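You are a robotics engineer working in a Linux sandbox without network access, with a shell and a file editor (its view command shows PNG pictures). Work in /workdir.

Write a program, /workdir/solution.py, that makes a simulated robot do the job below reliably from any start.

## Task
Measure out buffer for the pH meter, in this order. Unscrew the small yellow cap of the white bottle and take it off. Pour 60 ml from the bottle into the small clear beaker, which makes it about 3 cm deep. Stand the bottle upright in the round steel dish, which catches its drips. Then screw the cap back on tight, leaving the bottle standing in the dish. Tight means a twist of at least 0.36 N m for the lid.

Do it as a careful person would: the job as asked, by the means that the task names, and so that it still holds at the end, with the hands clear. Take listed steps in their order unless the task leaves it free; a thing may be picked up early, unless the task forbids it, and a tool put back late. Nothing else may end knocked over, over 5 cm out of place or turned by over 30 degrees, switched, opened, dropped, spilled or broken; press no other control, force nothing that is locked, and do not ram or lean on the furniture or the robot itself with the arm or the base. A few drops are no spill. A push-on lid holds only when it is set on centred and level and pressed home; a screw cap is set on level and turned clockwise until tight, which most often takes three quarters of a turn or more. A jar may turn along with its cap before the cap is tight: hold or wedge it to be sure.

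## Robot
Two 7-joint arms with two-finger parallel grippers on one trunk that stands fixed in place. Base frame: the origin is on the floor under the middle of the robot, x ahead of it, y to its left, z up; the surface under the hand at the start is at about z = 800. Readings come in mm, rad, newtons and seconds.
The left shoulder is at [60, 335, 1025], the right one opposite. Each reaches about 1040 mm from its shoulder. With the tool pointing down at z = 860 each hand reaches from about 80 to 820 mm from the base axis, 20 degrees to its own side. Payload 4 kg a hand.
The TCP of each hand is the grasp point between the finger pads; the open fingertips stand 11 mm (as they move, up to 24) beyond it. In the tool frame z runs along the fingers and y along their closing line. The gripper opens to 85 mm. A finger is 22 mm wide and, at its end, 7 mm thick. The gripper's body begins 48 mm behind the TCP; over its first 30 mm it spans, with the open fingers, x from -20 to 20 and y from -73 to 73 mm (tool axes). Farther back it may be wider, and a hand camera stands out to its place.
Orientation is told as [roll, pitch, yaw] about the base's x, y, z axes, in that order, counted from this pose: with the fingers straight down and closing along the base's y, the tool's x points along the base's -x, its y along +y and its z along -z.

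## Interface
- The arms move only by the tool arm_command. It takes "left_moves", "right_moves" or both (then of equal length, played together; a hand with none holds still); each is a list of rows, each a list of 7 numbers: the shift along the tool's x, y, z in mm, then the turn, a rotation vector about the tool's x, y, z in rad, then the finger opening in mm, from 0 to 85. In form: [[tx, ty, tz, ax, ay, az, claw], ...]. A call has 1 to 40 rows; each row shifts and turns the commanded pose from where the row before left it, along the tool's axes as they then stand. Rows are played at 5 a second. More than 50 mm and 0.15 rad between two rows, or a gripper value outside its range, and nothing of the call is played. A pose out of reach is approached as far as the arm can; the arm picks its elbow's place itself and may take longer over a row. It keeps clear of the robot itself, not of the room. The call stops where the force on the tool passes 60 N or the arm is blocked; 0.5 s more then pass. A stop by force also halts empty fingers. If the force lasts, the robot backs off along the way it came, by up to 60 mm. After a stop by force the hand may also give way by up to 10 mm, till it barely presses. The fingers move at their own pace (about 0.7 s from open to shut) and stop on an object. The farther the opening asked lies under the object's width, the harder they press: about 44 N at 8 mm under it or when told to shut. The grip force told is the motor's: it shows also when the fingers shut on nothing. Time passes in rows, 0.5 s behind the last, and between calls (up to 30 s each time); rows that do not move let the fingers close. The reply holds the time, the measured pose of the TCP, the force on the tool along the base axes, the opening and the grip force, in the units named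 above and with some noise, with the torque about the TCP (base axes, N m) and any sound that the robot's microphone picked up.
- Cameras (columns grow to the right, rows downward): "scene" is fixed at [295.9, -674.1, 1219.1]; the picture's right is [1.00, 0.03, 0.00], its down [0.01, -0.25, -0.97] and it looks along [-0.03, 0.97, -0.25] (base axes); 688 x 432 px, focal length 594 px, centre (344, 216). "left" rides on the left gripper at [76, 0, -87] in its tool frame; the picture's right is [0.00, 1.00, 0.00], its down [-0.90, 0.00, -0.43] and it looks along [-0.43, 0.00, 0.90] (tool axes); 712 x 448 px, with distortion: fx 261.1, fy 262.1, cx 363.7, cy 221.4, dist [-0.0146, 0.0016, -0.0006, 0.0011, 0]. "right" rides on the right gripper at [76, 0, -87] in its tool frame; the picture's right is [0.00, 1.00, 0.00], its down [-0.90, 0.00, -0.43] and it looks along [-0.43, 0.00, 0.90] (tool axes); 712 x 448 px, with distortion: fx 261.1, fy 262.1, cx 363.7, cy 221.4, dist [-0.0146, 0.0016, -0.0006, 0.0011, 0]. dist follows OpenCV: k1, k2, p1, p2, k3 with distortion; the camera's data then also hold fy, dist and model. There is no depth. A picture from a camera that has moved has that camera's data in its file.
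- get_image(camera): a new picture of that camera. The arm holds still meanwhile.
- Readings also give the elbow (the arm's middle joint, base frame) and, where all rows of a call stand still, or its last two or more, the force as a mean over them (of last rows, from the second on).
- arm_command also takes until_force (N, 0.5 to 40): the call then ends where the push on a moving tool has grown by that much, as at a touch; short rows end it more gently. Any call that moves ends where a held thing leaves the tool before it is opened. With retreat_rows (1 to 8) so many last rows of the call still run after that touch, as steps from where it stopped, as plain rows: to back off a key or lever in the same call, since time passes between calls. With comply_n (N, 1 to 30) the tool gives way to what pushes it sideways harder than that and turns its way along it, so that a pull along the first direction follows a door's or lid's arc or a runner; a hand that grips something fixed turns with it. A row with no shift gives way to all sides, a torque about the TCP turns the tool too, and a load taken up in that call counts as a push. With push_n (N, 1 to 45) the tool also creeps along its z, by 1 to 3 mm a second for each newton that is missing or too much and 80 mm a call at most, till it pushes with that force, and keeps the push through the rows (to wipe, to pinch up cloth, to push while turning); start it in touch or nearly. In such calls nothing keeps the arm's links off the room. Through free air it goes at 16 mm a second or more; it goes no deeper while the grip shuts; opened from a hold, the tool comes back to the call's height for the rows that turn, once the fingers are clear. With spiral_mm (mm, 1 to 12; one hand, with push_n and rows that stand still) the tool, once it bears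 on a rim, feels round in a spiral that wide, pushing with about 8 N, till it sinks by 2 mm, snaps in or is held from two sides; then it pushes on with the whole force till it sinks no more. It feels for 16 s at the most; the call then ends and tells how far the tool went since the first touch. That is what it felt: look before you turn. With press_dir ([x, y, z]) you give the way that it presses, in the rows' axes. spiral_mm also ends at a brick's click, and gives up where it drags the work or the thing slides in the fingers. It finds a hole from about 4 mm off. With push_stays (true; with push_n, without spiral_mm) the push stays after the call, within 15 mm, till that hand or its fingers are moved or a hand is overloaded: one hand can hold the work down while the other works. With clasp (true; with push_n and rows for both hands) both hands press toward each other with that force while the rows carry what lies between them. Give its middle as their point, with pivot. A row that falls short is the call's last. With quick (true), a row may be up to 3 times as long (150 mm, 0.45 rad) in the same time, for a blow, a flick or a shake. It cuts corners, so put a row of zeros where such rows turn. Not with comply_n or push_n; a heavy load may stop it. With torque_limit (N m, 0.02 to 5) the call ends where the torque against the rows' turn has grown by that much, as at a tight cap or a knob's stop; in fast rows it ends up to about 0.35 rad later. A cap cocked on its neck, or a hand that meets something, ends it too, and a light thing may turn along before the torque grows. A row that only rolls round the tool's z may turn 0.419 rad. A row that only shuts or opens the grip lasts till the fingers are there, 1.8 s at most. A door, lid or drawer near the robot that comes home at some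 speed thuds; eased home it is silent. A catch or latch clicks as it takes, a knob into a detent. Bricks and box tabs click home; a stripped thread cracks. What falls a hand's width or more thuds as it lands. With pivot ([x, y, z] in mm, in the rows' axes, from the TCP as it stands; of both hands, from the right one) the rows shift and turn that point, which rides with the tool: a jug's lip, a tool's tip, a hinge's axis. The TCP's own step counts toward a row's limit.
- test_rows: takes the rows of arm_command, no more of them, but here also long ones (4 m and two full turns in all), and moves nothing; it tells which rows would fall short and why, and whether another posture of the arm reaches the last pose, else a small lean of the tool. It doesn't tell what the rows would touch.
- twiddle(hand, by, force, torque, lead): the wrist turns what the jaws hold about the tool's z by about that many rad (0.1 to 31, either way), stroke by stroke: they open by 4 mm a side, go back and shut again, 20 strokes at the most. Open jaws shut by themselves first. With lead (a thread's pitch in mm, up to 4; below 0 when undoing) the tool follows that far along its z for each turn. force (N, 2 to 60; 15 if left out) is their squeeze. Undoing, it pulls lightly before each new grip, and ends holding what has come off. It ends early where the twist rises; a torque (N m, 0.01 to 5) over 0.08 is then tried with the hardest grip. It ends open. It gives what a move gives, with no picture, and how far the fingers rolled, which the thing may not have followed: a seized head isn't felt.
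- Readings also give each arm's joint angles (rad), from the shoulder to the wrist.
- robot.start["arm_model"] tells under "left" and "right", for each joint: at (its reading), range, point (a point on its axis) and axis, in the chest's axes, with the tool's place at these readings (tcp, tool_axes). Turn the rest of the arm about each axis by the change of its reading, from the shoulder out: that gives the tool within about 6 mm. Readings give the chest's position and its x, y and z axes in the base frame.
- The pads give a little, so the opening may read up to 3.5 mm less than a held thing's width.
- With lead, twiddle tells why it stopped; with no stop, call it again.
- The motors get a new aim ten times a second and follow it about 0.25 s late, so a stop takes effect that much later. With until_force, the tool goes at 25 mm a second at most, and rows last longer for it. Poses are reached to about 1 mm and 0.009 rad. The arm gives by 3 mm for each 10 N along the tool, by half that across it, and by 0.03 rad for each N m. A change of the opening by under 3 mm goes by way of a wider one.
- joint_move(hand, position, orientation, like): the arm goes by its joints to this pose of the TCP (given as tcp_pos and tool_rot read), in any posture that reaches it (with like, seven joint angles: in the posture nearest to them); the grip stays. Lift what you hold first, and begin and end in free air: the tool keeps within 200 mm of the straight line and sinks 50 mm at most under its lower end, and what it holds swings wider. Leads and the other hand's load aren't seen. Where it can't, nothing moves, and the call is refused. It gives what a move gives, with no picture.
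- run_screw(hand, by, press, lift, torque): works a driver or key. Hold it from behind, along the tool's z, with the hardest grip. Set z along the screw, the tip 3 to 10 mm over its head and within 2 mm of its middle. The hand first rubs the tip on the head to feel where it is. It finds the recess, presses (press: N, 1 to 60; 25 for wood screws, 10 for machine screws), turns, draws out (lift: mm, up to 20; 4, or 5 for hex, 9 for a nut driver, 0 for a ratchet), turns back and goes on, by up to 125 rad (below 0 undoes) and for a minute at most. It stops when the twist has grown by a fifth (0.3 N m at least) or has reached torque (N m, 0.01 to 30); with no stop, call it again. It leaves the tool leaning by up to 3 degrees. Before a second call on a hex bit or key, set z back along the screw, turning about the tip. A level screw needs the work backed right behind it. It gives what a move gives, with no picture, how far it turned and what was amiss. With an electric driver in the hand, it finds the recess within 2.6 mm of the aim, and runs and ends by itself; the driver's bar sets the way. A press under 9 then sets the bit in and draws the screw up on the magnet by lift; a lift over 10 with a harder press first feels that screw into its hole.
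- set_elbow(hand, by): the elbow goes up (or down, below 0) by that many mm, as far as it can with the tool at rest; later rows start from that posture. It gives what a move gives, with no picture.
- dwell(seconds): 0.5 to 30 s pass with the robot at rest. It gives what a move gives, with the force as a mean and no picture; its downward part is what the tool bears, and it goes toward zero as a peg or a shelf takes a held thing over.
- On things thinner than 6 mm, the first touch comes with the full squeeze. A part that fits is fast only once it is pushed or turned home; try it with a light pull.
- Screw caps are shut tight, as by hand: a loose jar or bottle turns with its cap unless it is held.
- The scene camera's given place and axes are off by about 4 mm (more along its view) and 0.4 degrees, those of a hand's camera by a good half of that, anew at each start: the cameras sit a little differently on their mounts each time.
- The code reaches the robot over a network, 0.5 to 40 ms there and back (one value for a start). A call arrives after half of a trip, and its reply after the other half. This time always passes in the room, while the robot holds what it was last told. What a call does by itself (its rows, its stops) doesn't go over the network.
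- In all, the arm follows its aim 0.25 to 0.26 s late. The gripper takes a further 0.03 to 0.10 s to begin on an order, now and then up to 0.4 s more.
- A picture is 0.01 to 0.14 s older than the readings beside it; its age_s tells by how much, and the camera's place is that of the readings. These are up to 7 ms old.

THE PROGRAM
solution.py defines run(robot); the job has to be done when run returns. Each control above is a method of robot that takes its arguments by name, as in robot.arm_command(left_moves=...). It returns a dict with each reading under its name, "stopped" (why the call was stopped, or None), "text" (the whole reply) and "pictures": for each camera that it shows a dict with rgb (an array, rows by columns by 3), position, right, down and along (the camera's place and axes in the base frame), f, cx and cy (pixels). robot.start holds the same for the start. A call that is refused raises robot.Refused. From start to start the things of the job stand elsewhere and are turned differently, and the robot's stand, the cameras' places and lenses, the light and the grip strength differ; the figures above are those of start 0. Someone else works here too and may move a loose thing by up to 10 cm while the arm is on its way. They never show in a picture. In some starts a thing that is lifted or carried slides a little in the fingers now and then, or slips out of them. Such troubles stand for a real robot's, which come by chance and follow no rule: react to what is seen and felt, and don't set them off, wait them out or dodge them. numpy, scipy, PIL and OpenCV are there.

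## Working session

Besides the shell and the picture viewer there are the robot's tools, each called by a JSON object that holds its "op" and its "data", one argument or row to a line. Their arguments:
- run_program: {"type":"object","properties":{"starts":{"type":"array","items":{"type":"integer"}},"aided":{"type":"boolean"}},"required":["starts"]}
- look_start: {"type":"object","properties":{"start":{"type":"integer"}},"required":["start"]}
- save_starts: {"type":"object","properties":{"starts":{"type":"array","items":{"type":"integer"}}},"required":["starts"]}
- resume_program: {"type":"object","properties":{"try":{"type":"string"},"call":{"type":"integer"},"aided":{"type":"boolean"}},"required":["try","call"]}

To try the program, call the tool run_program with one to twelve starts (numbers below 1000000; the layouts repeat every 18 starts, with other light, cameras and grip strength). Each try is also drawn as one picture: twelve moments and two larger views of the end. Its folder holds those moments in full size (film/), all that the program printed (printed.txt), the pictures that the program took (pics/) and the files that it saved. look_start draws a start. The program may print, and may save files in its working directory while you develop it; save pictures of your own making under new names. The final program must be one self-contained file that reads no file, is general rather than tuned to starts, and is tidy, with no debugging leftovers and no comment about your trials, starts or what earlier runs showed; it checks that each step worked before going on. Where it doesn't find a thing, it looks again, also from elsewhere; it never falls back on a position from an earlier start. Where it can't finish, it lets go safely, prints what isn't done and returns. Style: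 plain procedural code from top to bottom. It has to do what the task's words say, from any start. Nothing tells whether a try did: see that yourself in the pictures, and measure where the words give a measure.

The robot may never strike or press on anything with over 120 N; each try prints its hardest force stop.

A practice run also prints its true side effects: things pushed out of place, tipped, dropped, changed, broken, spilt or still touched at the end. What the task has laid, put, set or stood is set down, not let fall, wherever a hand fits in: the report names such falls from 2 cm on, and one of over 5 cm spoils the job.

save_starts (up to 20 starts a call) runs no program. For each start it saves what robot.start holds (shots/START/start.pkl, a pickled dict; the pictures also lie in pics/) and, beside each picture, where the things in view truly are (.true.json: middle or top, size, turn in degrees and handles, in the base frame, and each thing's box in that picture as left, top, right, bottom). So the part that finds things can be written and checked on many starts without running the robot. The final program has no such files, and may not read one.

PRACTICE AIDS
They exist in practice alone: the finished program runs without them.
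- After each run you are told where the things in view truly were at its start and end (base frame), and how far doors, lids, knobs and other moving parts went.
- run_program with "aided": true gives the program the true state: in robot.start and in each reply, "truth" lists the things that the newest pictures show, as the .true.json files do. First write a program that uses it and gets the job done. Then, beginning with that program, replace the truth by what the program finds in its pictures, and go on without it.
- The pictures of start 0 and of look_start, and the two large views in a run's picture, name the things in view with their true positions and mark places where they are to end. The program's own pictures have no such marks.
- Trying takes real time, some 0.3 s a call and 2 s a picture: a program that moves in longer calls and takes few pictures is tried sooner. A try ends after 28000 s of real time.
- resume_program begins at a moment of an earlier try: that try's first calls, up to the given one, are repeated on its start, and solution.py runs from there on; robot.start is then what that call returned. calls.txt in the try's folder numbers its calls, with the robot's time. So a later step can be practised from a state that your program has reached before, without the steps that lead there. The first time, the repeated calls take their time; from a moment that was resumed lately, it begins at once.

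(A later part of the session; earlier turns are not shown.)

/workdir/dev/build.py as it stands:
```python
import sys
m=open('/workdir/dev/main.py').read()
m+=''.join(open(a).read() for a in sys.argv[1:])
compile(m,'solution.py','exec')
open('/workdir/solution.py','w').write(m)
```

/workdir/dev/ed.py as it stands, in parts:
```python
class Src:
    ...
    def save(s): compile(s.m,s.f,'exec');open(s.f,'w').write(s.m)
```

{"op": "run_program", "data": {
  "starts": [310,311,309],
  "aided": true
}}

```text
start 310: the program ran to its end; ended at 237 s after 153 calls; force stops 0; side effects: none; picture: runs/030_start310/film.png
truly, at the start (base frame, mm): buffer bottle middle [475.0, 89.0, 894.0], turned 134.0 degrees; beaker middle [304.0, -48.0, 835.0], turned -23.0 degrees; catch dish middle [323.0, 466.0, 823.0], turned 92.0 degrees; lid middle [475.0, 89.0, 983.0], turned 134.0 degrees; brass eyelet middle [600.0, -80.0, 802.0], turned 90.0 degrees; shoulder pad middle [640.0, 73.0, 806.0]; brass eyelet middle [600.0, -170.0, 802.0], turned 90.0 degrees; brass eyelet middle [630.0, -125.0, 802.0], turned 90.0 degrees
truly, at the end (base frame, mm): buffer bottle middle [324.0, 469.0, 898.0], turned 132.0 degrees; beaker middle [304.0, -48.0, 835.0], turned -23.0 degrees; catch dish middle [323.0, 466.0, 823.0], turned 92.0 degrees; lid middle [325.0, 469.0, 988.0], turned 132.0 degrees; shade card middle [630.0, 460.0, 802.0], turned -90.0 degrees; shoulder pad middle [640.0, 263.0, 806.0]; calibration tile middle [620.0, 590.0, 806.0], turned 90.0 degrees
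truly, parts that move: needle detector sense dial turns from 0 (shut) to 60 (open) degrees: 0 at the start, 0 to 0 on the way, 0 at the end; needle detector power switch turns from -7 (shut) to 7 (open) degrees: -7 at the start, -7 to -7 on the way, -7 at the end; eyelet press ram slides from 0 (shut) to 42 (open) mm: -0 at the start, -0 to -0 on the way, -0 at the end; colour meter read button slides from 0 (shut) to 3 (open) mm: -0 at the start, -0 to -0 on the way, -0 at the end; colour meter power switch turns from -7 (shut) to 7 (open) degrees: -7 at the start, -7 to -7 on the way, -7 at the end; plating gauge power switch turns from -7 (shut) to 7 (open) degrees: -7 at the start, -7 to -7 on the way, -7 at the end
gap -0.8116936672821309
-12 it has come off its thread and is still held | ['left_moment: [0.02, 0.0, 0.02]', 'right_moment: [0.1, 0.05, 0.0]', 'fingers rolled: -5.428']
    buffer bottle [323.0, 471.0, 898.0] yaw 137.0 tilt 0 [804.0, 993.0]
    catch dish [323.0, 466.0, 823.0] yaw 92.0 tilt 0 [800.0, 846.0]
    lid [323.0, 471.0, 991.0] yaw 48.0 tilt 0 [983.0, 999.0]
12 the twist at the wrist rose to the torque asked for | ['left_moment: [-0.02, 0.03, -0.02]', 'right_moment: [0.03, 0.03, 0.04]', 'fingers rolled: 4.503', 'stopped: the twist at the wrist rose to the torque asked for']
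gap -0.7309712428232953
    buffer bottle [323.0, 471.0, 898.0] yaw 137.0 tilt 0 [804.0, 993.0]
    catch dish [323.0, 466.0, 823.0] yaw 92.0 tilt 0 [800.0, 846.0]
    lid [323.0, 471.0, 988.0] yaw 137.0 tilt 0 [980.0, 996.0]
3 the twist at the wrist rose to the torque asked for | ['left_moment: [-0.02, -0.01, 0.02]', 'right_moment: [0.06, 0.17, -0.08]', 'fingers rolled: 0.017', 'stopped: the twist at the wrist rose to the torque asked for']
    buffer bottle [324.0, 469.0, 898.0] yaw 132.0 tilt 0 [804.0, 992.0]
    catch dish [323.0, 466.0, 823.0] yaw 92.0 tilt 0 [800.0, 846.0]
    lid [324.0, 469.0, 988.0] yaw 132.0 tilt 0 [980.0, 996.0]
gap -0.868329352454816
Done: about 60 ml poured, and the bottle stands capped in the dish

start 311: the program ran to its end; ended at 217 s after 146 calls; force stops 0; side effects: none; picture: runs/030_start311/film.png
truly, at the start (base frame, mm): buffer bottle middle [473.0, 28.0, 894.0], turned 172.0 degrees; beaker middle [497.0, -146.0, 835.0], turned 160.0 degrees; catch dish middle [330.0, 192.0, 823.0], turned -84.0 degrees; lid middle [473.0, 28.0, 983.0], turned 172.0 degrees; leather tab middle [590.0, -130.0, 802.0], turned -90.0 degrees; tread block middle [630.0, -260.0, 806.0], turned -87.0 degrees; brass eyelet middle [600.0, -20.0, 802.0], turned 90.0 degrees; leather tab middle [660.0, -130.0, 802.0], turned -90.0 degrees; brass eyelet middle [600.0, 70.0, 802.0], turned 90.0 degrees; tread block middle [630.0, -350.0, 806.0], turned -95.0 degrees
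truly, at the end (base frame, mm): buffer bottle middle [326.0, 190.0, 898.0], turned -163.0 degrees; beaker middle [497.0, -146.0, 835.0], turned 160.0 degrees; catch dish middle [330.0, 192.0, 823.0], turned -84.0 degrees; lid middle [326.0, 190.0, 988.0], turned 127.0 degrees; brass eyelet middle [600.0, 70.0, 802.0], turned 90.0 degrees; brass eyelet middle [600.0, -20.0, 802.0], turned 90.0 degrees; brass eyelet middle [630.0, 25.0, 802.0], turned 90.0 degrees; shoulder pad middle [640.0, 223.0, 806.0]; leather tab middle [590.0, -130.0, 802.0], turned -90.0 degrees
truly, parts that move: hardness tester head slides from 0 (shut) to 70 (open) mm: 68.9 at the start, 68.9 to 68.9 on the way, 68.9 at the end; eyelet press ram slides from 0 (shut) to 42 (open) mm: -0 at the start, -0 to -0 on the way, -0 at the end; eyelet press lever turns from 0 (shut) to 70 (open) degrees: -0 at the start, -0 to -0 on the way, -0 at the end; needle detector sense dial turns from 0 (shut) to 60 (open) degrees: 0 at the start, 0 to 0 on the way, 0 at the end; needle detector power switch turns from -7 (shut) to 7 (open) degrees: -7 at the start, -7 to -7 on the way, -7 at the end
gap -0.6838528875365519
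-12 it has come off its thread and is still held | ['left_moment: [0.0, 0.0, -0.05]', 'right_moment: [0.02, 0.09, 0.02]', 'fingers rolled: -5.253']
    buffer bottle [326.0, 190.0, 898.0] yaw -163.0 tilt 0 [804.0, 992.0]
    catch dish [330.0, 192.0, 823.0] yaw -84.0 tilt 0 [800.0, 846.0]
    lid [326.0, 190.0, 991.0] yaw 37.0 tilt 0 [983.0, 999.0]
12 the twist at the wrist rose to the torque asked for | ['left_moment: [-0.01, -0.02, 0.01]', 'right_moment: [-0.06, 0.08, -0.01]', 'fingers rolled: 4.241', 'stopped: the twist at the wrist rose to the torque asked for']
gap -0.8914044299855101
    buffer bottle [326.0, 190.0, 898.0] yaw -163.0 tilt 0 [804.0, 992.0]
    catch dish [330.0, 192.0, 823.0] yaw -84.0 tilt 0 [800.0, 846.0]
    lid [326.0, 190.0, 988.0] yaw 127.0 tilt 0 [980.0, 996.0]
3 the twist at the wrist rose to the torque asked for | ['left_moment: [-0.01, -0.03, 0.01]', 'right_moment: [0.0, 0.01, 0.01]', 'fingers rolled: 0.017', 'stopped: the twist at the wrist rose to the torque asked for']
    buffer bottle [326.0, 190.0, 898.0] yaw -163.0 tilt 0 [804.0, 992.0]
    catch dish [330.0, 192.0, 823.0] yaw -84.0 tilt 0 [800.0, 846.0]
    lid [326.0, 190.0, 988.0] yaw 127.0 tilt 0 [980.0, 996.0]
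gap -0.8590671863382744
Done: about 58 ml poured, and the bottle stands capped in the dish

start 309: the program ran to its end; ended at 231 s after 151 calls; force stops 0; side effects: none; picture: runs/030_start309/film.png
truly, at the start (base frame, mm): buffer bottle middle [500.0, -74.0, 894.0], turned -28.0 degrees; beaker middle [508.0, -248.0, 835.0], turned 172.0 degrees; catch dish middle [448.0, 295.0, 823.0], turned 62.0 degrees; lid middle [500.0, -74.0, 983.0], turned -28.0 degrees; shoulder pad middle [690.0, 213.0, 806.0]; brass eyelet middle [650.0, -220.0, 802.0], turned 90.0 degrees; brass eyelet middle [650.0, -130.0, 802.0], turned 90.0 degrees; leather tab middle [640.0, -330.0, 802.0], turned -90.0 degrees; shoulder pad middle [690.0, 23.0, 806.0]; brass eyelet middle [680.0, -175.0, 802.0], turned 90.0 degrees
truly, at the end (base frame, mm): buffer bottle middle [444.0, 301.0, 898.0], turned -24.0 degrees; beaker middle [508.0, -248.0, 835.0], turned 172.0 degrees; catch dish middle [448.0, 295.0, 823.0], turned 62.0 degrees; lid middle [444.0, 301.0, 987.0], turned -22.0 degrees; shoulder pad middle [690.0, 213.0, 806.0]; shoulder pad middle [690.0, 23.0, 806.0]; shade card middle [680.0, 410.0, 802.0], turned -90.0 degrees; needle detector power switch middle [867.0, 294.0, 867.0], turned to -7.0 degrees (shut -7.0, open 7.0)
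truly, parts that move: needle detector sense dial turns from 0 (shut) to 60 (open) degrees: 0 at the start, 0 to 0 on the way, 0 at the end; eyelet press ram slides from 0 (shut) to 42 (open) mm: -0 at the start, -0 to -0 on the way, -0 at the end; needle detector power switch turns from -7 (shut) to 7 (open) degrees: -7 at the start, -7 to -7 on the way, -7 at the end
gap -0.6345633619621373
-12 it has come off its thread and is still held | ['left_moment: [0.02, 0.03, 0.0]', 'right_moment: [-0.01, 0.06, -0.01]', 'fingers rolled: -4.904']
    buffer bottle [444.0, 301.0, 898.0] yaw -24.0 tilt 0 [804.0, 992.0]
    catch dish [448.0, 295.0, 823.0] yaw 62.0 tilt 0 [800.0, 846.0]
    lid [444.0, 301.0, 990.0] yaw -111.0 tilt 0 [982.0, 999.0]
12 the twist at the wrist rose to the torque asked for | ['left_moment: [0.0, 0.0, 0.0]', 'right_moment: [-0.01, 0.04, -0.03]', 'fingers rolled: 4.241', 'stopped: the twist at the wrist rose to the torque asked for']
gap -0.7178394779973539
    buffer bottle [444.0, 301.0, 898.0] yaw -24.0 tilt 0 [804.0, 992.0]
    catch dish [448.0, 295.0, 823.0] yaw 62.0 tilt 0 [800.0, 846.0]
    lid [444.0, 301.0, 987.0] yaw -22.0 tilt 0 [979.0, 995.0]
3 the twist at the wrist rose to the torque asked for | ['left_moment: [0.02, 0.0, -0.01]', 'right_moment: [-0.02, -0.04, 0.01]', 'fingers rolled: 0.017', 'stopped: the twist at the wrist rose to the torque asked for']
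    buffer bottle [444.0, 301.0, 898.0] yaw -24.0 tilt 0 [804.0, 992.0]
    catch dish [448.0, 295.0, 823.0] yaw 62.0 tilt 0 [800.0, 846.0]
    lid [444.0, 301.0, 987.0] yaw -22.0 tilt 0 [979.0, 995.0]
gap -0.6991478699707521
Done: about 59 ml poured, and the bottle stands capped in the dish
```

```bash
cd /workdir && python3 dev/build.py && md5sum solution.py dev/final_028.py && grep -c "truth\|pickle\|/workdir" solution.py
```

```text
40373decd2fa2e232022f0019b402e18  solution.py
40373decd2fa2e232022f0019b402e18  dev/final_028.py
0
```

{"op": "run_program", "data": {
  "starts": [7008,7009,7010,7011,7012,7013,7014,7015,7016,7017,7018,7019]
}}

```text
start 7008: the program ran to its end; ended at 236 s after 155 calls; force stops 0; side effects: none; picture: runs/031_start7008/film.png
truly, at the start (base frame, mm): buffer bottle middle [393.0, -133.0, 894.0], turned -66.0 degrees; beaker middle [459.0, -447.0, 835.0], turned 114.0 degrees; catch dish middle [346.0, 175.0, 823.0], turned 9.0 degrees; lid middle [393.0, -133.0, 983.0], turned -66.0 degrees; shoulder pad middle [640.0, 23.0, 806.0]; shoulder pad middle [640.0, 213.0, 806.0]; tread block middle [630.0, -460.0, 806.0], turned -87.0 degrees; brass eyelet middle [600.0, -130.0, 802.0], turned 90.0 degrees; leather tab middle [590.0, -330.0, 802.0], turned -90.0 degrees; tread block middle [630.0, -550.0, 806.0], turned -95.0 degrees; needle detector sense dial middle [809.0, 89.0, 872.0], turned to 0.0 degrees (shut 0.0, open 60.0); leather tab middle [660.0, -330.0, 802.0], turned -90.0 degrees; brass eyelet middle [630.0, -175.0, 802.0], turned 90.0 degrees; hardness tester head middle [856.0, -500.0, 1042.0], slid to 68.9 (shut 0.0, open 70.0); brass eyelet middle [600.0, -220.0, 802.0],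 turned 90.0 degrees; lot card middle [620.0, -680.0, 801.0], turned -180.0 degrees
truly, at the end (base frame, mm): buffer bottle middle [345.0, 174.0, 898.0], turned -50.0 degrees; beaker middle [459.0, -447.0, 835.0], turned 114.0 degrees; catch dish middle [346.0, 175.0, 823.0], turned 9.0 degrees; lid middle [345.0, 174.0, 987.0], turned -132.0 degrees; shoulder pad middle [640.0, 23.0, 806.0]; shoulder pad middle [640.0, 213.0, 806.0]
truly, parts that move: needle detector sense dial turns from 0 (shut) to 60 (open) degrees: 0 at the start, 0 to 0 on the way, 0 at the end; hardness tester head slides from 0 (shut) to 70 (open) mm: 68.9 at the start, 68.9 to 68.9 on the way, 68.9 at the end; eyelet press ram slides from 0 (shut) to 42 (open) mm: -0 at the start, -0 to -0 on the way, -0 at the end; needle detector power switch turns from -7 (shut) to 7 (open) degrees: -7 at the start, -7 to -7 on the way, -7 at the end; colour meter read button slides from 0 (shut) to 3 (open) mm: -0 at the start, -0 to -0 on the way, -0 at the end; eyelet press lever turns from 0 (shut) to 70 (open) degrees: -0 at the start, -0 to -0 on the way, -0 at the end
Done: about 60 ml poured, and the bottle stands capped in the dish

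start 7009: the program ran to its end; ended at 231 s after 159 calls; force stops 0; side effects: none; picture: runs/031_start7009/film.png
truly, at the start (base frame, mm): buffer bottle middle [573.0, -211.0, 894.0], turned -56.0 degrees; beaker middle [436.0, -275.0, 835.0], turned 123.0 degrees; catch dish middle [423.0, 351.0, 823.0], turned -141.0 degrees; lid middle [573.0, -211.0, 983.0], turned -56.0 degrees; shoulder pad middle [690.0, 163.0, 806.0]; shoulder pad middle [690.0, -27.0, 806.0]; brass eyelet middle [650.0, -180.0, 802.0], turned 90.0 degrees
truly, at the end (base frame, mm): buffer bottle middle [422.0, 349.0, 898.0], turned -24.0 degrees; beaker middle [436.0, -275.0, 835.0], turned 122.0 degrees; catch dish middle [423.0, 351.0, 823.0], turned -141.0 degrees; lid middle [422.0, 349.0, 987.0], turned -35.0 degrees; shade card middle [680.0, 360.0, 802.0], turned -90.0 degrees; shoulder pad middle [690.0, 163.0, 806.0]; calibration tile middle [670.0, 490.0, 806.0], turned 90.0 degrees
truly, parts that move: eyelet press ram slides from 0 (shut) to 42 (open) mm: -0 at the start, -0 to -0 on the way, -0 at the end; eyelet press lever turns from 0 (shut) to 70 (open) degrees: -0 at the start, -0 to -0 on the way, -0 at the end; needle detector sense dial turns from 0 (shut) to 60 (open) degrees: 0 at the start, 0 to 0 on the way, 0 at the end; needle detector power switch turns from -7 (shut) to 7 (open) degrees: -7 at the start, -7 to -7 on the way, -7 at the end; inspection bench second door turns from 0 (shut) to 100 (open) degrees: 0 at the start, 0 to 0 on the way, 0 at the end
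Done: about 61 ml poured, and the bottle stands capped in the dish

start 7010: the program ran to its end; ended at 237 s after 152 calls; force stops 0; side effects: none; picture: runs/031_start7010/film.png
truly, at the start (base frame, mm): buffer bottle middle [483.0, -207.0, 894.0], turned 156.0 degrees; beaker middle [533.0, -457.0, 835.0], turned 141.0 degrees; catch dish middle [380.0, 331.0, 823.0], turned -168.0 degrees; lid middle [483.0, -207.0, 983.0], turned 156.0 degrees; shoulder pad middle [640.0, 23.0, 806.0]; brass eyelet middle [600.0, -130.0, 802.0], turned 90.0 degrees; brass eyelet middle [630.0, -175.0, 802.0], turned 90.0 degrees
truly, at the end (base frame, mm): buffer bottle middle [377.0, 330.0, 898.0], turned -179.0 degrees; beaker middle [533.0, -457.0, 835.0], turned 141.0 degrees; catch dish middle [380.0, 331.0, 823.0], turned -168.0 degrees; lid middle [377.0, 330.0, 987.0], turned 173.0 degrees; shoulder pad middle [640.0, 213.0, 806.0]; shade card middle [630.0, 410.0, 802.0], turned -90.0 degrees; shoulder pad middle [640.0, 23.0, 806.0]; calibration tile middle [620.0, 540.0, 806.0], turned 90.0 degrees; needle detector power switch middle [817.0, 294.0, 867.0], turned to -7.0 degrees (shut -7.0, open 7.0)
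truly, parts that move: hardness tester power switch turns from -7 (shut) to 7 (open) degrees: -7 at the start, -7 to -7 on the way, -7 at the end; eyelet press ram slides from 0 (shut) to 42 (open) mm: -0 at the start, -0 to -0 on the way, -0 at the end; hardness tester head slides from 0 (shut) to 70 (open) mm: 68.9 at the start, 68.9 to 68.9 on the way, 68.9 at the end; needle detector sense dial turns from 0 (shut) to 60 (open) degrees: 0 at the start, 0 to 0 on the way, 0 at the end; eyelet press lever turns from 0 (shut) to 70 (open) degrees: -0 at the start, -0 to -0 on the way, -0 at the end; needle detector power switch turns from -7 (shut) to 7 (open) degrees: -7 at the start, -7 to -7 on the way, -7 at the end
Done: about 59 ml poured, and the bottle stands capped in the dish

start 7011: the program ran to its end; ended at 228 s after 137 calls; force stops 0; side effects: none; picture: runs/031_start7011/film.png
truly, at the start (base frame, mm): buffer bottle middle [439.0, -11.0, 894.0], turned -17.0 degrees; beaker middle [281.0, -132.0, 835.0], turned -83.0 degrees; catch dish middle [423.0, 334.0, 823.0], turned -54.0 degrees; lid middle [439.0, -11.0, 983.0], turned -17.0 degrees
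truly, at the end (base frame, mm): buffer bottle middle [418.0, 339.0, 898.0], turned -23.0 degrees; beaker middle [281.0, -132.0, 835.0], turned -83.0 degrees; catch dish middle [423.0, 334.0, 823.0], turned -54.0 degrees; lid middle [418.0, 339.0, 987.0], turned -1.0 degrees; shoulder pad middle [640.0, 213.0, 806.0]; shade card middle [630.0, 410.0, 802.0], turned -90.0 degrees; needle detector power switch middle [817.0, 293.0, 867.0], turned to -7.0 degrees (shut -7.0, open 7.0); calibration tile middle [620.0, 540.0, 806.0], turned 90.0 degrees
truly, parts that move: needle detector sense dial turns from 0 (shut) to 60 (open) degrees: 0 at the start, 0 to 0 on the way, 0 at the end; eyelet press ram slides from 0 (shut) to 42 (open) mm: -0 at the start, -0 to -0 on the way, -0 at the end; needle detector power switch turns from -7 (shut) to 7 (open) degrees: -7 at the start, -7 to -7 on the way, -7 at the end; colour meter read button slides from 0 (shut) to 3 (open) mm: -0 at the start, -0 to -0 on the way, -0 at the end
Done: about 60 ml poured, and the bottle stands capped in the dish

start 7012: the program ran to its end; ended at 214 s after 146 calls; force stops 0; side effects: none; picture: runs/031_start7012/film.png
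truly, at the start (base frame, mm): buffer bottle middle [303.0, -142.0, 894.0], turned -153.0 degrees; beaker middle [528.0, -268.0, 835.0], turned 83.0 degrees; catch dish middle [425.0, 242.0, 823.0], turned -45.0 degrees; lid middle [303.0, -142.0, 983.0], turned -153.0 degrees; shoulder pad middle [640.0, 23.0, 806.0]; brass eyelet middle [600.0, -130.0, 802.0], turned 90.0 degrees; shoulder pad middle [640.0, 213.0, 806.0]; needle detector sense dial middle [809.0, 89.0, 872.0], turned to 0.0 degrees (shut 0.0, open 60.0); brass eyelet middle [630.0, -175.0, 802.0], turned 90.0 degrees; leather tab middle [590.0, -330.0, 802.0], turned -90.0 degrees; brass eyelet middle [600.0, -220.0, 802.0], turned 90.0 degrees; eyelet press ram middle [820.0, -220.0, 937.0], slid to -0.0 (shut 0.0, open 42.0); tread block middle [630.0, -460.0, 806.0], turned -87.0 degrees; leather tab middle [660.0, -330.0, 802.0], turned -90.0 degrees; needle detector power switch middle [817.0, 294.0, 867.0], turned to -7.0 degrees (shut -7.0, open 7.0)
truly, at the end (base frame, mm): buffer bottle middle [423.0, 244.0, 898.0], turned -162.0 degrees; beaker middle [528.0, -268.0, 835.0], turned 83.0 degrees; catch dish middle [425.0, 242.0, 823.0], turned -45.0 degrees; lid middle [423.0, 244.0, 987.0], turned -152.0 degrees; shoulder pad middle [640.0, 213.0, 806.0]; shoulder pad middle [640.0, 23.0, 806.0]; needle detector sense dial middle [809.0, 89.0, 872.0], turned to 0.0 degrees (shut 0.0, open 60.0); shade card middle [630.0, 410.0, 802.0], turned -90.0 degrees; brass eyelet middle [600.0, -130.0, 802.0], turned 90.0 degrees; needle detector power switch middle [817.0, 294.0, 867.0], turned to -7.0 degrees (shut -7.0, open 7.0)
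truly, parts that move: needle detector sense dial turns from 0 (shut) to 60 (open) degrees: 0 at the start, 0 to 0 on the way, 0 at the end; eyelet press ram slides from 0 (shut) to 42 (open) mm: -0 at the start, -0 to -0 on the way, -0 at the end; needle detector power switch turns from -7 (shut) to 7 (open) degrees: -7 at the start, -7 to -7 on the way, -7 at the end
Done: about 57 ml poured, and the bottle stands capped in the dish

start 7013: the program ran to its end; ended at 231 s after 154 calls; force stops 0; side effects: none; picture: runs/031_start7013/film.png
truly, at the start (base frame, mm): buffer bottle middle [410.0, -164.0, 894.0], turned 95.0 degrees; beaker middle [583.0, -250.0, 835.0], turned -18.0 degrees; catch dish middle [445.0, 316.0, 823.0], turned 129.0 degrees; lid middle [410.0, -164.0, 983.0], turned 95.0 degrees; shoulder pad middle [690.0, 213.0, 806.0]; shoulder pad middle [690.0, 23.0, 806.0]
truly, at the end (base frame, mm): buffer bottle middle [445.0, 320.0, 898.0], turned 96.0 degrees; beaker middle [583.0, -250.0, 835.0], turned -18.0 degrees; catch dish middle [445.0, 316.0, 823.0], turned 129.0 degrees; lid middle [445.0, 320.0, 987.0], turned 100.0 degrees; shoulder pad middle [690.0, 213.0, 806.0]; shade card middle [680.0, 410.0, 802.0], turned -90.0 degrees; shoulder pad middle [690.0, 23.0, 806.0]; needle detector power switch middle [867.0, 294.0, 867.0], turned to -7.0 degrees (shut -7.0, open 7.0); needle detector sense dial middle [859.0, 89.0, 872.0], turned to 0.0 degrees (shut 0.0, open 60.0)
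truly, parts that move: eyelet press ram slides from 0 (shut) to 42 (open) mm: -0 at the start, -0 to -0 on the way, -0 at the end; needle detector sense dial turns from 0 (shut) to 60 (open) degrees: 0 at the start, 0 to 0 on the way, 0 at the end; eyelet press lever turns from 0 (shut) to 70 (open) degrees: -0 at the start, -0 to -0 on the way, -0 at the end; hardness tester power switch turns from -7 (shut) to 7 (open) degrees: -7 at the start, -7 to -7 on the way, -7 at the end; needle detector power switch turns from -7 (shut) to 7 (open) degrees: -7 at the start, -7 to -7 on the way, -7 at the end
Done: about 63 ml poured, and the bottle stands capped in the dish

start 7014: the program ran to its end; ended at 260 s after 169 calls; force stops 0; side effects: none; picture: runs/031_start7014/film.png
truly, at the start (base frame, mm): buffer bottle middle [302.0, -289.0, 894.0], turned -7.0 degrees; beaker middle [475.0, -429.0, 835.0], turned -161.0 degrees; catch dish middle [453.0, 32.0, 823.0], turned -89.0 degrees; lid middle [302.0, -289.0, 983.0], turned -7.0 degrees; tread block middle [630.0, -500.0, 806.0], turned -95.0 degrees; tread block middle [630.0, -410.0, 806.0], turned -87.0 degrees; lot card middle [620.0, -630.0, 801.0], turned -180.0 degrees; leather tab middle [590.0, -280.0, 802.0], turned -90.0 degrees
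truly, at the end (base frame, mm): buffer bottle middle [448.0, 46.0, 898.0], turned 2.0 degrees; beaker middle [475.0, -429.0, 835.0], turned -161.0 degrees; catch dish middle [453.0, 32.0, 823.0], turned -89.0 degrees; lid middle [448.0, 46.0, 987.0], turned -51.0 degrees; brass eyelet middle [600.0, -170.0, 802.0], turned 90.0 degrees; shoulder pad middle [640.0, 73.0, 806.0]; leather tab middle [590.0, -280.0, 802.0], turned -90.0 degrees; eyelet press ram middle [820.0, -170.0, 937.0], slid to -0.0 (shut 0.0, open 42.0); leather tab middle [660.0, -280.0, 802.0], turned -90.0 degrees; needle detector sense dial middle [809.0, 139.0, 872.0], turned to 0.0 degrees (shut 0.0, open 60.0); shoulder pad middle [640.0, 263.0, 806.0]
truly, parts that move: needle detector sense dial turns from 0 (shut) to 60 (open) degrees: 0 at the start, 0 to 0 on the way, 0 at the end; eyelet press ram slides from 0 (shut) to 42 (open) mm: -0 at the start, -0 to -0 on the way, -0 at the end
Trouble: the bottle has left the fingers
Done: about 57 ml poured, and the bottle stands capped in the dish

start 7015: the program ran to its end; ended at 273 s after 187 calls; force stops 0; side effects: none; picture: runs/031_start7015/film.png
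truly, at the start (base frame, mm): buffer bottle middle [516.0, 160.0, 894.0], turned 14.0 degrees; beaker middle [341.0, 33.0, 835.0], turned -94.0 degrees; catch dish middle [394.0, 453.0, 823.0], turned -83.0 degrees; lid middle [516.0, 160.0, 983.0], turned 14.0 degrees; brass eyelet middle [600.0, -130.0, 802.0], turned 90.0 degrees; shoulder pad middle [640.0, 23.0, 806.0]; brass eyelet middle [630.0, -175.0, 802.0], turned 90.0 degrees; brass eyelet middle [600.0, -220.0, 802.0], turned 90.0 degrees; calibration tile middle [620.0, 540.0, 806.0], turned 90.0 degrees; shade card middle [630.0, 410.0, 802.0], turned -90.0 degrees; shoulder pad middle [640.0, 213.0, 806.0]
truly, at the end (base frame, mm): buffer bottle middle [394.0, 465.0, 898.0], turned 2.0 degrees; beaker middle [341.0, 33.0, 835.0], turned -94.0 degrees; catch dish middle [394.0, 453.0, 823.0], turned -83.0 degrees; lid middle [394.0, 465.0, 987.0], turned -16.0 degrees; shade card middle [630.0, 410.0, 802.0], turned -90.0 degrees; calibration tile middle [620.0, 540.0, 806.0], turned 90.0 degrees; shoulder pad middle [640.0, 213.0, 806.0]; colour meter read button middle [827.0, 510.0, 1006.0], slid to -0.0 (shut 0.0, open 3.0); plated coupon middle [640.0, 660.0, 802.0], turned -90.0 degrees
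truly, parts that move: needle detector sense dial turns from 0 (shut) to 60 (open) degrees: 0 at the start, 0 to 0 on the way, 0 at the end; needle detector power switch turns from -7 (shut) to 7 (open) degrees: -7 at the start, -7 to -7 on the way, -7 at the end; plating gauge power switch turns from -7 (shut) to 7 (open) degrees: -7 at the start, -7 to -7 on the way, -7 at the end; colour meter power switch turns from -7 (shut) to 7 (open) degrees: -7 at the start, -7 to -7 on the way, -7 at the end; colour meter read button slides from 0 (shut) to 3 (open) mm: -0 at the start, -0 to -0 on the way, -0 at the end; bag sealer seconds dial turns from 0 (shut) to 120 (open) degrees: 0 at the start, 0 to 0 on the way, 0 at the end
Trouble: stopped in row 7 (right hand): the held thing left the tool; the commanded pose is now the measured one
Done: about 63 ml poured, and the bottle stands capped in the dish

start 7016: the program ran to its end; ended at 216 s after 144 calls; force stops 0; side effects: none; picture: runs/031_start7016/film.png
truly, at the start (base frame, mm): buffer bottle middle [448.0, 78.0, 894.0], turned 166.0 degrees; beaker middle [489.0, -256.0, 835.0], turned 159.0 degrees; catch dish middle [405.0, 389.0, 823.0], turned 50.0 degrees; lid middle [448.0, 78.0, 983.0], turned 166.0 degrees; brass eyelet middle [650.0, -130.0, 802.0], turned 90.0 degrees; brass eyelet middle [650.0, -220.0, 802.0], turned 90.0 degrees; brass eyelet middle [680.0, -175.0, 802.0], turned 90.0 degrees; shoulder pad middle [690.0, 23.0, 806.0]; leather tab middle [640.0, -330.0, 802.0], turned -90.0 degrees
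truly, at the end (base frame, mm): buffer bottle middle [402.0, 392.0, 898.0], turned 170.0 degrees; beaker middle [489.0, -256.0, 835.0], turned 159.0 degrees; catch dish middle [405.0, 389.0, 823.0], turned 49.0 degrees; lid middle [402.0, 392.0, 987.0], turned 133.0 degrees; shoulder pad middle [690.0, 213.0, 806.0]; shade card middle [680.0, 410.0, 802.0], turned -90.0 degrees; calibration tile middle [670.0, 540.0, 806.0], turned 90.0 degrees
truly, parts that move: needle detector sense dial turns from 0 (shut) to 60 (open) degrees: 0 at the start, 0 to 0 on the way, 0 at the end; plating gauge power switch turns from -7 (shut) to 7 (open) degrees: -7 at the start, -7 to -7 on the way, -7 at the end; bag sealer seconds dial turns from 0 (shut) to 120 (open) degrees: 0 at the start, 0 to 0 on the way, 0 at the end; colour meter power switch turns from -7 (shut) to 7 (open) degrees: -7 at the start, -7 to -7 on the way, -7 at the end; eyelet press ram slides from 0 (shut) to 42 (open) mm: -0 at the start, -0 to -0 on the way, -0 at the end; needle detector power switch turns from -7 (shut) to 7 (open) degrees: -7 at the start, -7 to -7 on the way, -7 at the end
Done: about 63 ml poured, and the bottle stands capped in the dish

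start 7017: the program ran to its end; ended at 205 s after 145 calls; force stops 0; side effects: none; picture: runs/031_start7017/film.png
truly, at the start (base frame, mm): buffer bottle middle [487.0, -78.0, 894.0], turned -44.0 degrees; beaker middle [288.0, -144.0, 835.0], turned 157.0 degrees; catch dish middle [445.0, 164.0, 823.0], turned -64.0 degrees; lid middle [487.0, -78.0, 983.0], turned -44.0 degrees
truly, at the end (base frame, mm): buffer bottle middle [440.0, 171.0, 898.0], turned -26.0 degrees; beaker middle [288.0, -144.0, 835.0], turned 156.0 degrees; catch dish middle [445.0, 164.0, 823.0], turned -64.0 degrees; lid middle [440.0, 171.0, 987.0], turned -117.0 degrees; shoulder pad middle [640.0, 163.0, 806.0]; shoulder pad middle [640.0, -27.0, 806.0]; needle detector sense dial middle [809.0, 38.0, 872.0], turned to 0.0 degrees (shut 0.0, open 60.0); shade card middle [630.0, 360.0, 802.0], turned -90.0 degrees; needle detector power switch middle [817.0, 243.0, 867.0], turned to -7.0 degrees (shut -7.0, open 7.0)
truly, parts that move: eyelet press ram slides from 0 (shut) to 42 (open) mm: -0 at the start, -0 to -0 on the way, -0 at the end; eyelet press lever turns from 0 (shut) to 70 (open) degrees: -0 at the start, -0 to -0 on the way, -0 at the end; needle detector sense dial turns from 0 (shut) to 60 (open) degrees: 0 at the start, 0 to 0 on the way, 0 at the end; needle detector power switch turns from -7 (shut) to 7 (open) degrees: -7 at the start, -7 to -7 on the way, -7 at the end; colour meter read button slides from 0 (shut) to 3 (open) mm: -0 at the start, -0 to -0 on the way, -0 at the end; colour meter power switch turns from -7 (shut) to 7 (open) degrees: -7 at the start, -7 to -7 on the way, -7 at the end; plating gauge power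 switch turns from -7 (shut) to 7 (open) degrees: -7 at the start, -7 to -7 on the way, -7 at the end
Done: about 59 ml poured, and the bottle stands capped in the dish

start 7018: the program ran to its end; ended at 228 s after 157 calls; force stops 0; side effects: none; picture: runs/031_start7018/film.png
truly, at the start (base frame, mm): buffer bottle middle [367.0, -278.0, 894.0], turned -157.0 degrees; beaker middle [492.0, -262.0, 835.0], turned 2.0 degrees; catch dish middle [419.0, 172.0, 823.0], turned -172.0 degrees; lid middle [367.0, -278.0, 983.0], turned -157.0 degrees; shoulder pad middle [690.0, 23.0, 806.0]; brass eyelet middle [650.0, -130.0, 802.0], turned 90.0 degrees
truly, at the end (base frame, mm): buffer bottle middle [417.0, 178.0, 898.0], turned -142.0 degrees; beaker middle [492.0, -262.0, 835.0], turned 2.0 degrees; catch dish middle [419.0, 172.0, 823.0], turned -172.0 degrees; lid middle [417.0, 178.0, 987.0], turned 148.0 degrees; shoulder pad middle [690.0, 23.0, 806.0]; shoulder pad middle [690.0, 213.0, 806.0]; needle detector sense dial middle [859.0, 89.0, 872.0], turned to 0.0 degrees (shut 0.0, open 60.0)
truly, parts that move: eyelet press ram slides from 0 (shut) to 42 (open) mm: -0 at the start, -0 to -0 on the way, -0 at the end; needle detector sense dial turns from 0 (shut) to 60 (open) degrees: 0 at the start, 0 to 0 on the way, 0 at the end; needle detector power switch turns from -7 (shut) to 7 (open) degrees: -7 at the start, -7 to -7 on the way, -7 at the end; colour meter read button slides from 0 (shut) to 3 (open) mm: -0 at the start, -0 to -0 on the way, -0 at the end
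Done: about 60 ml poured, and the bottle stands capped in the dish

start 7019: the program ran to its end; ended at 210 s after 134 calls; force stops 0; side effects: none; picture: runs/031_start7019/film.png
truly, at the start (base frame, mm): buffer bottle middle [372.0, -71.0, 894.0], turned -12.0 degrees; beaker middle [423.0, -290.0, 835.0], turned 150.0 degrees; catch dish middle [470.0, 106.0, 823.0], turned -13.0 degrees; lid middle [372.0, -71.0, 983.0], turned -13.0 degrees; shoulder pad middle [690.0, 23.0, 806.0]; shoulder pad middle [690.0, 213.0, 806.0]; brass eyelet middle [650.0, -130.0, 802.0], turned 90.0 degrees; needle detector sense dial middle [859.0, 88.0, 872.0], turned to 0.0 degrees (shut 0.0, open 60.0); brass eyelet middle [680.0, -175.0, 802.0], turned 90.0 degrees; brass eyelet middle [650.0, -220.0, 802.0], turned 90.0 degrees; leather tab middle [640.0, -330.0, 802.0], turned -90.0 degrees
truly, at the end (base frame, mm): buffer bottle middle [471.0, 110.0, 898.0], turned -26.0 degrees; beaker middle [423.0, -290.0, 835.0], turned 150.0 degrees; catch dish middle [470.0, 106.0, 823.0], turned -13.0 degrees; lid middle [471.0, 110.0, 987.0], turned -51.0 degrees; shoulder pad middle [690.0, 23.0, 806.0]; brass eyelet middle [650.0, -130.0, 802.0], turned 90.0 degrees; shoulder pad middle [690.0, 213.0, 806.0]; needle detector sense dial middle [859.0, 88.0, 872.0], turned to 0.0 degrees (shut 0.0, open 60.0)
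truly, parts that move: needle detector sense dial turns from 0 (shut) to 60 (open) degrees: 0 at the start, 0 to 0 on the way, 0 at the end; needle detector power switch turns from -7 (shut) to 7 (open) degrees: -7 at the start, -7 to -7 on the way, -7 at the end
Done: about 58 ml poured, and the bottle stands capped in the dish
```

```bash
cd /workdir && python3 dev/t40.py 031 '{"7008":[459,-447],"7009":[436,-275],"7010":[533,-457],"7011":[281,-132],"7012":[528,-268],"7013":[583,-250],"7014":[475,-429],"7015":[341,33],"7016":[489,-256],"7017":[288,-144],"7018":[492,-262],"7019":[423,-290]}' && python3 dev/t40.py 028 '{"306":[500,-23],"307":[527,15],"308":[559,-156],"309":[508,-248],"310":[304,-48],"311":[497,-146],"5004":[500,-23],"5005":[527,15],"5006":[559,-156],"5007":[508,-248],"5008":[304,-48],"5009":[497,-146]}' && python3 - <<'EOF'
from PIL import Image
a,b=(Image.open(f'/workdir/pics/levels_{r}.png').resize((880,660)) for r in('028','031'))
W=Image.new('RGB',(880,1320));W.paste(a,(0,0));W.paste(b,(0,660));W.save('/workdir/pics/levels_028_031.png')
a,b=(Image.open(f'/workdir/runs/031_start{r}/film.png').crop((0,0,1280,600)) for r in(7014,7015))
W=Image.new('RGB',(1280,1200));W.paste(a,(0,0));W.paste(b,(0,600));W.save('/workdir/pics/slips_031.png')
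EOF
md5sum solution.py runs/031_start7019/solution.py; grep -l Trouble runs/027_*/printed.txt runs/028_*/printed.txt runs/031_*/printed.txt; cat runs/027_*/printed.txt runs/028_*/printed.txt runs/031_*/printed.txt | grep -o "about [0-9]* ml" | sort | uniq -c
```

```text
40373decd2fa2e232022f0019b402e18  solution.py
40373decd2fa2e232022f0019b402e18  runs/031_start7019/solution.py
runs/027_start300/printed.txt
runs/031_start7014/printed.txt
runs/031_start7015/printed.txt
      3 about 57 ml
      6 about 58 ml
      6 about 59 ml
     10 about 60 ml
      2 about 61 ml
      4 about 62 ml
      4 about 63 ml
      1 about 64 ml
```

View /workdir/pics/levels_028_031.png

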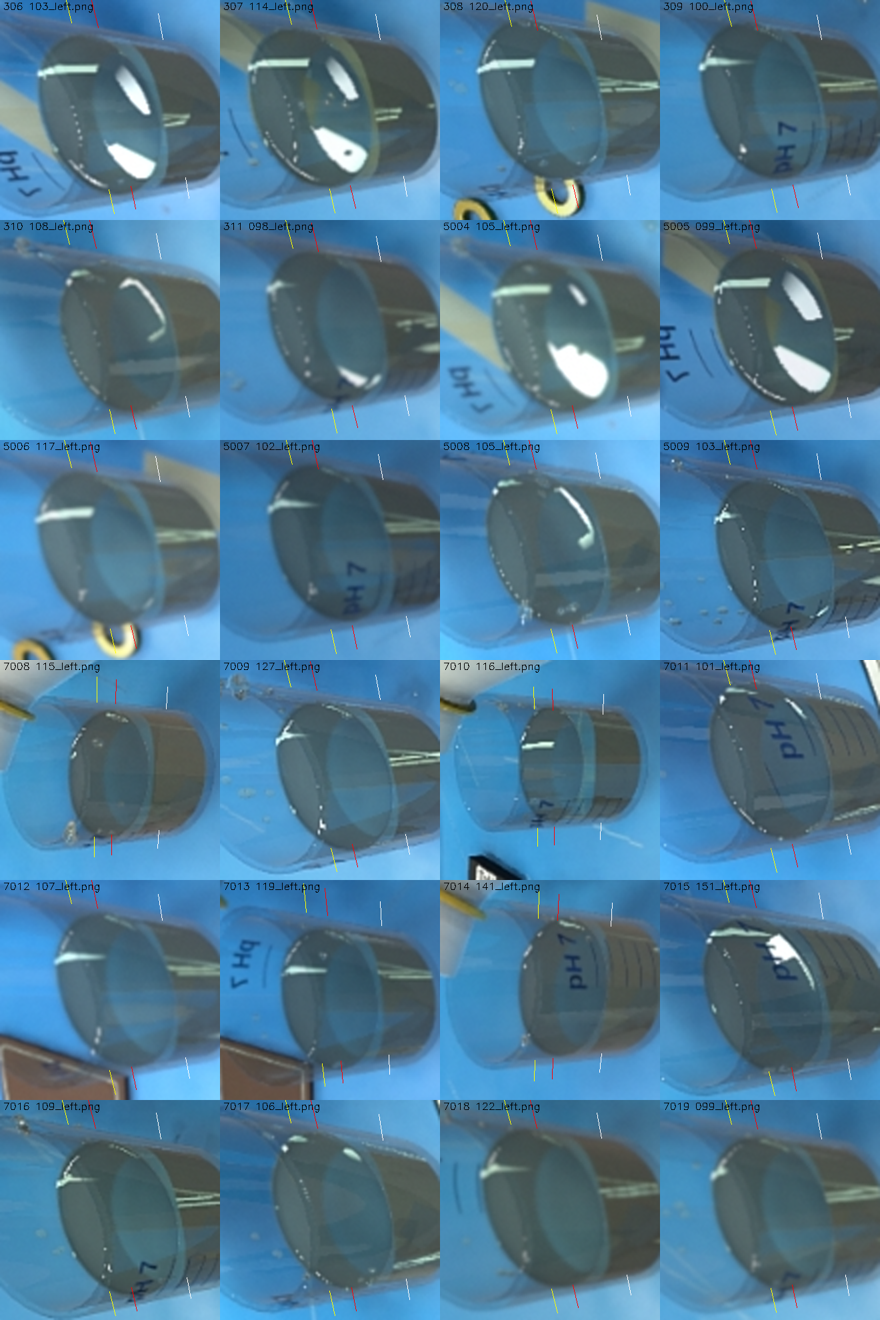

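View /workdir/pics/slips_031.png

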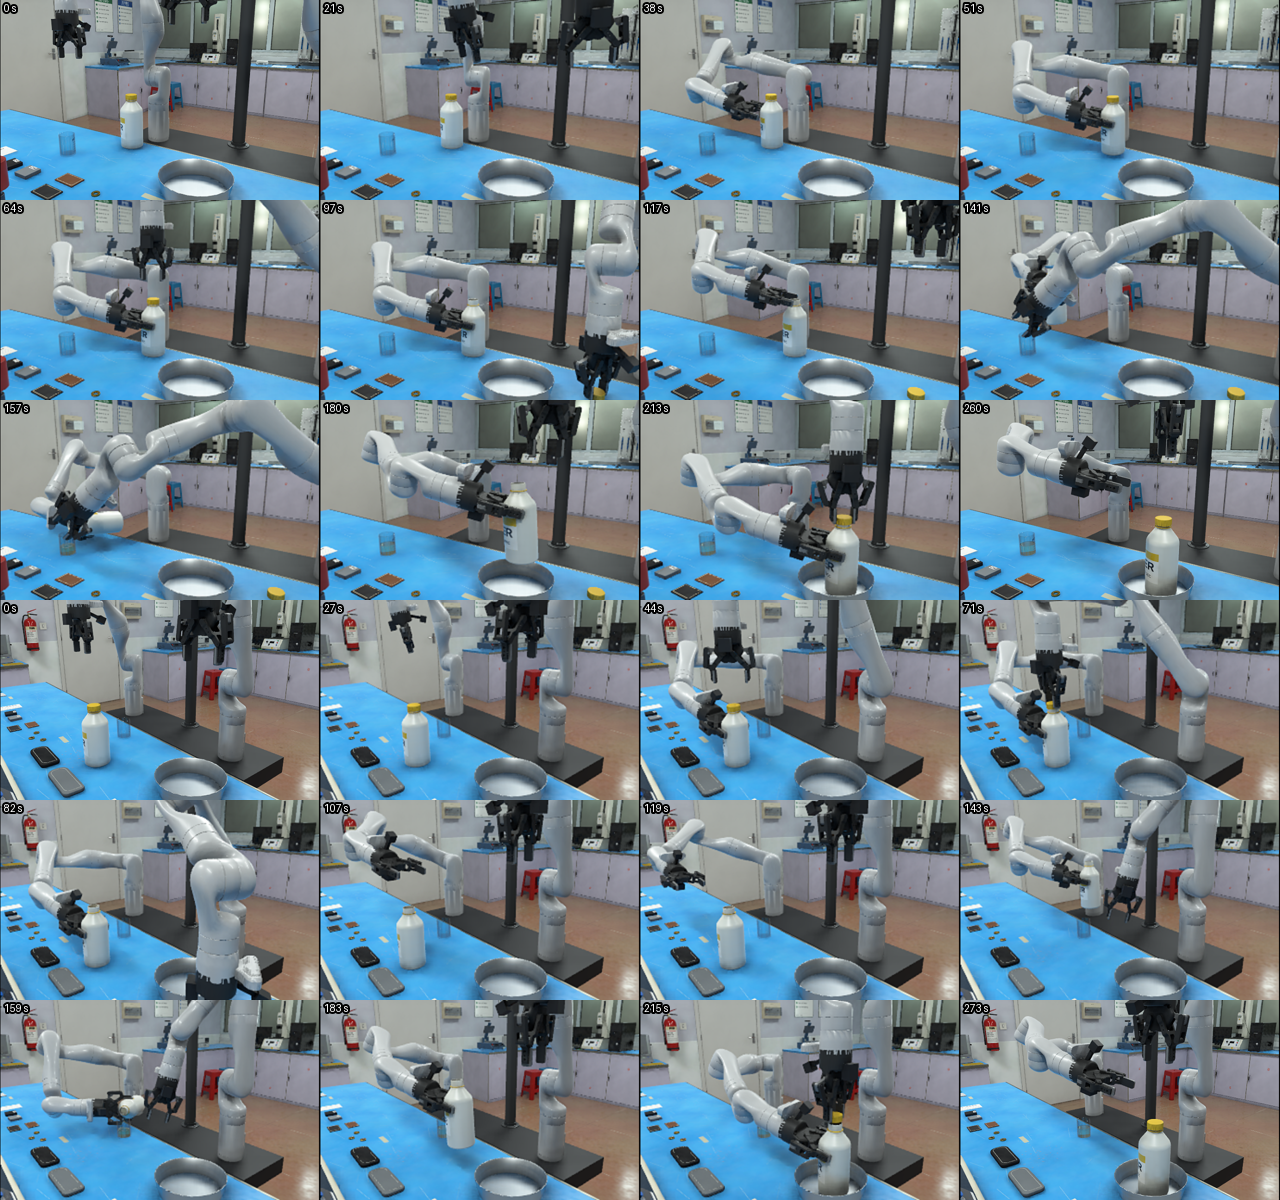

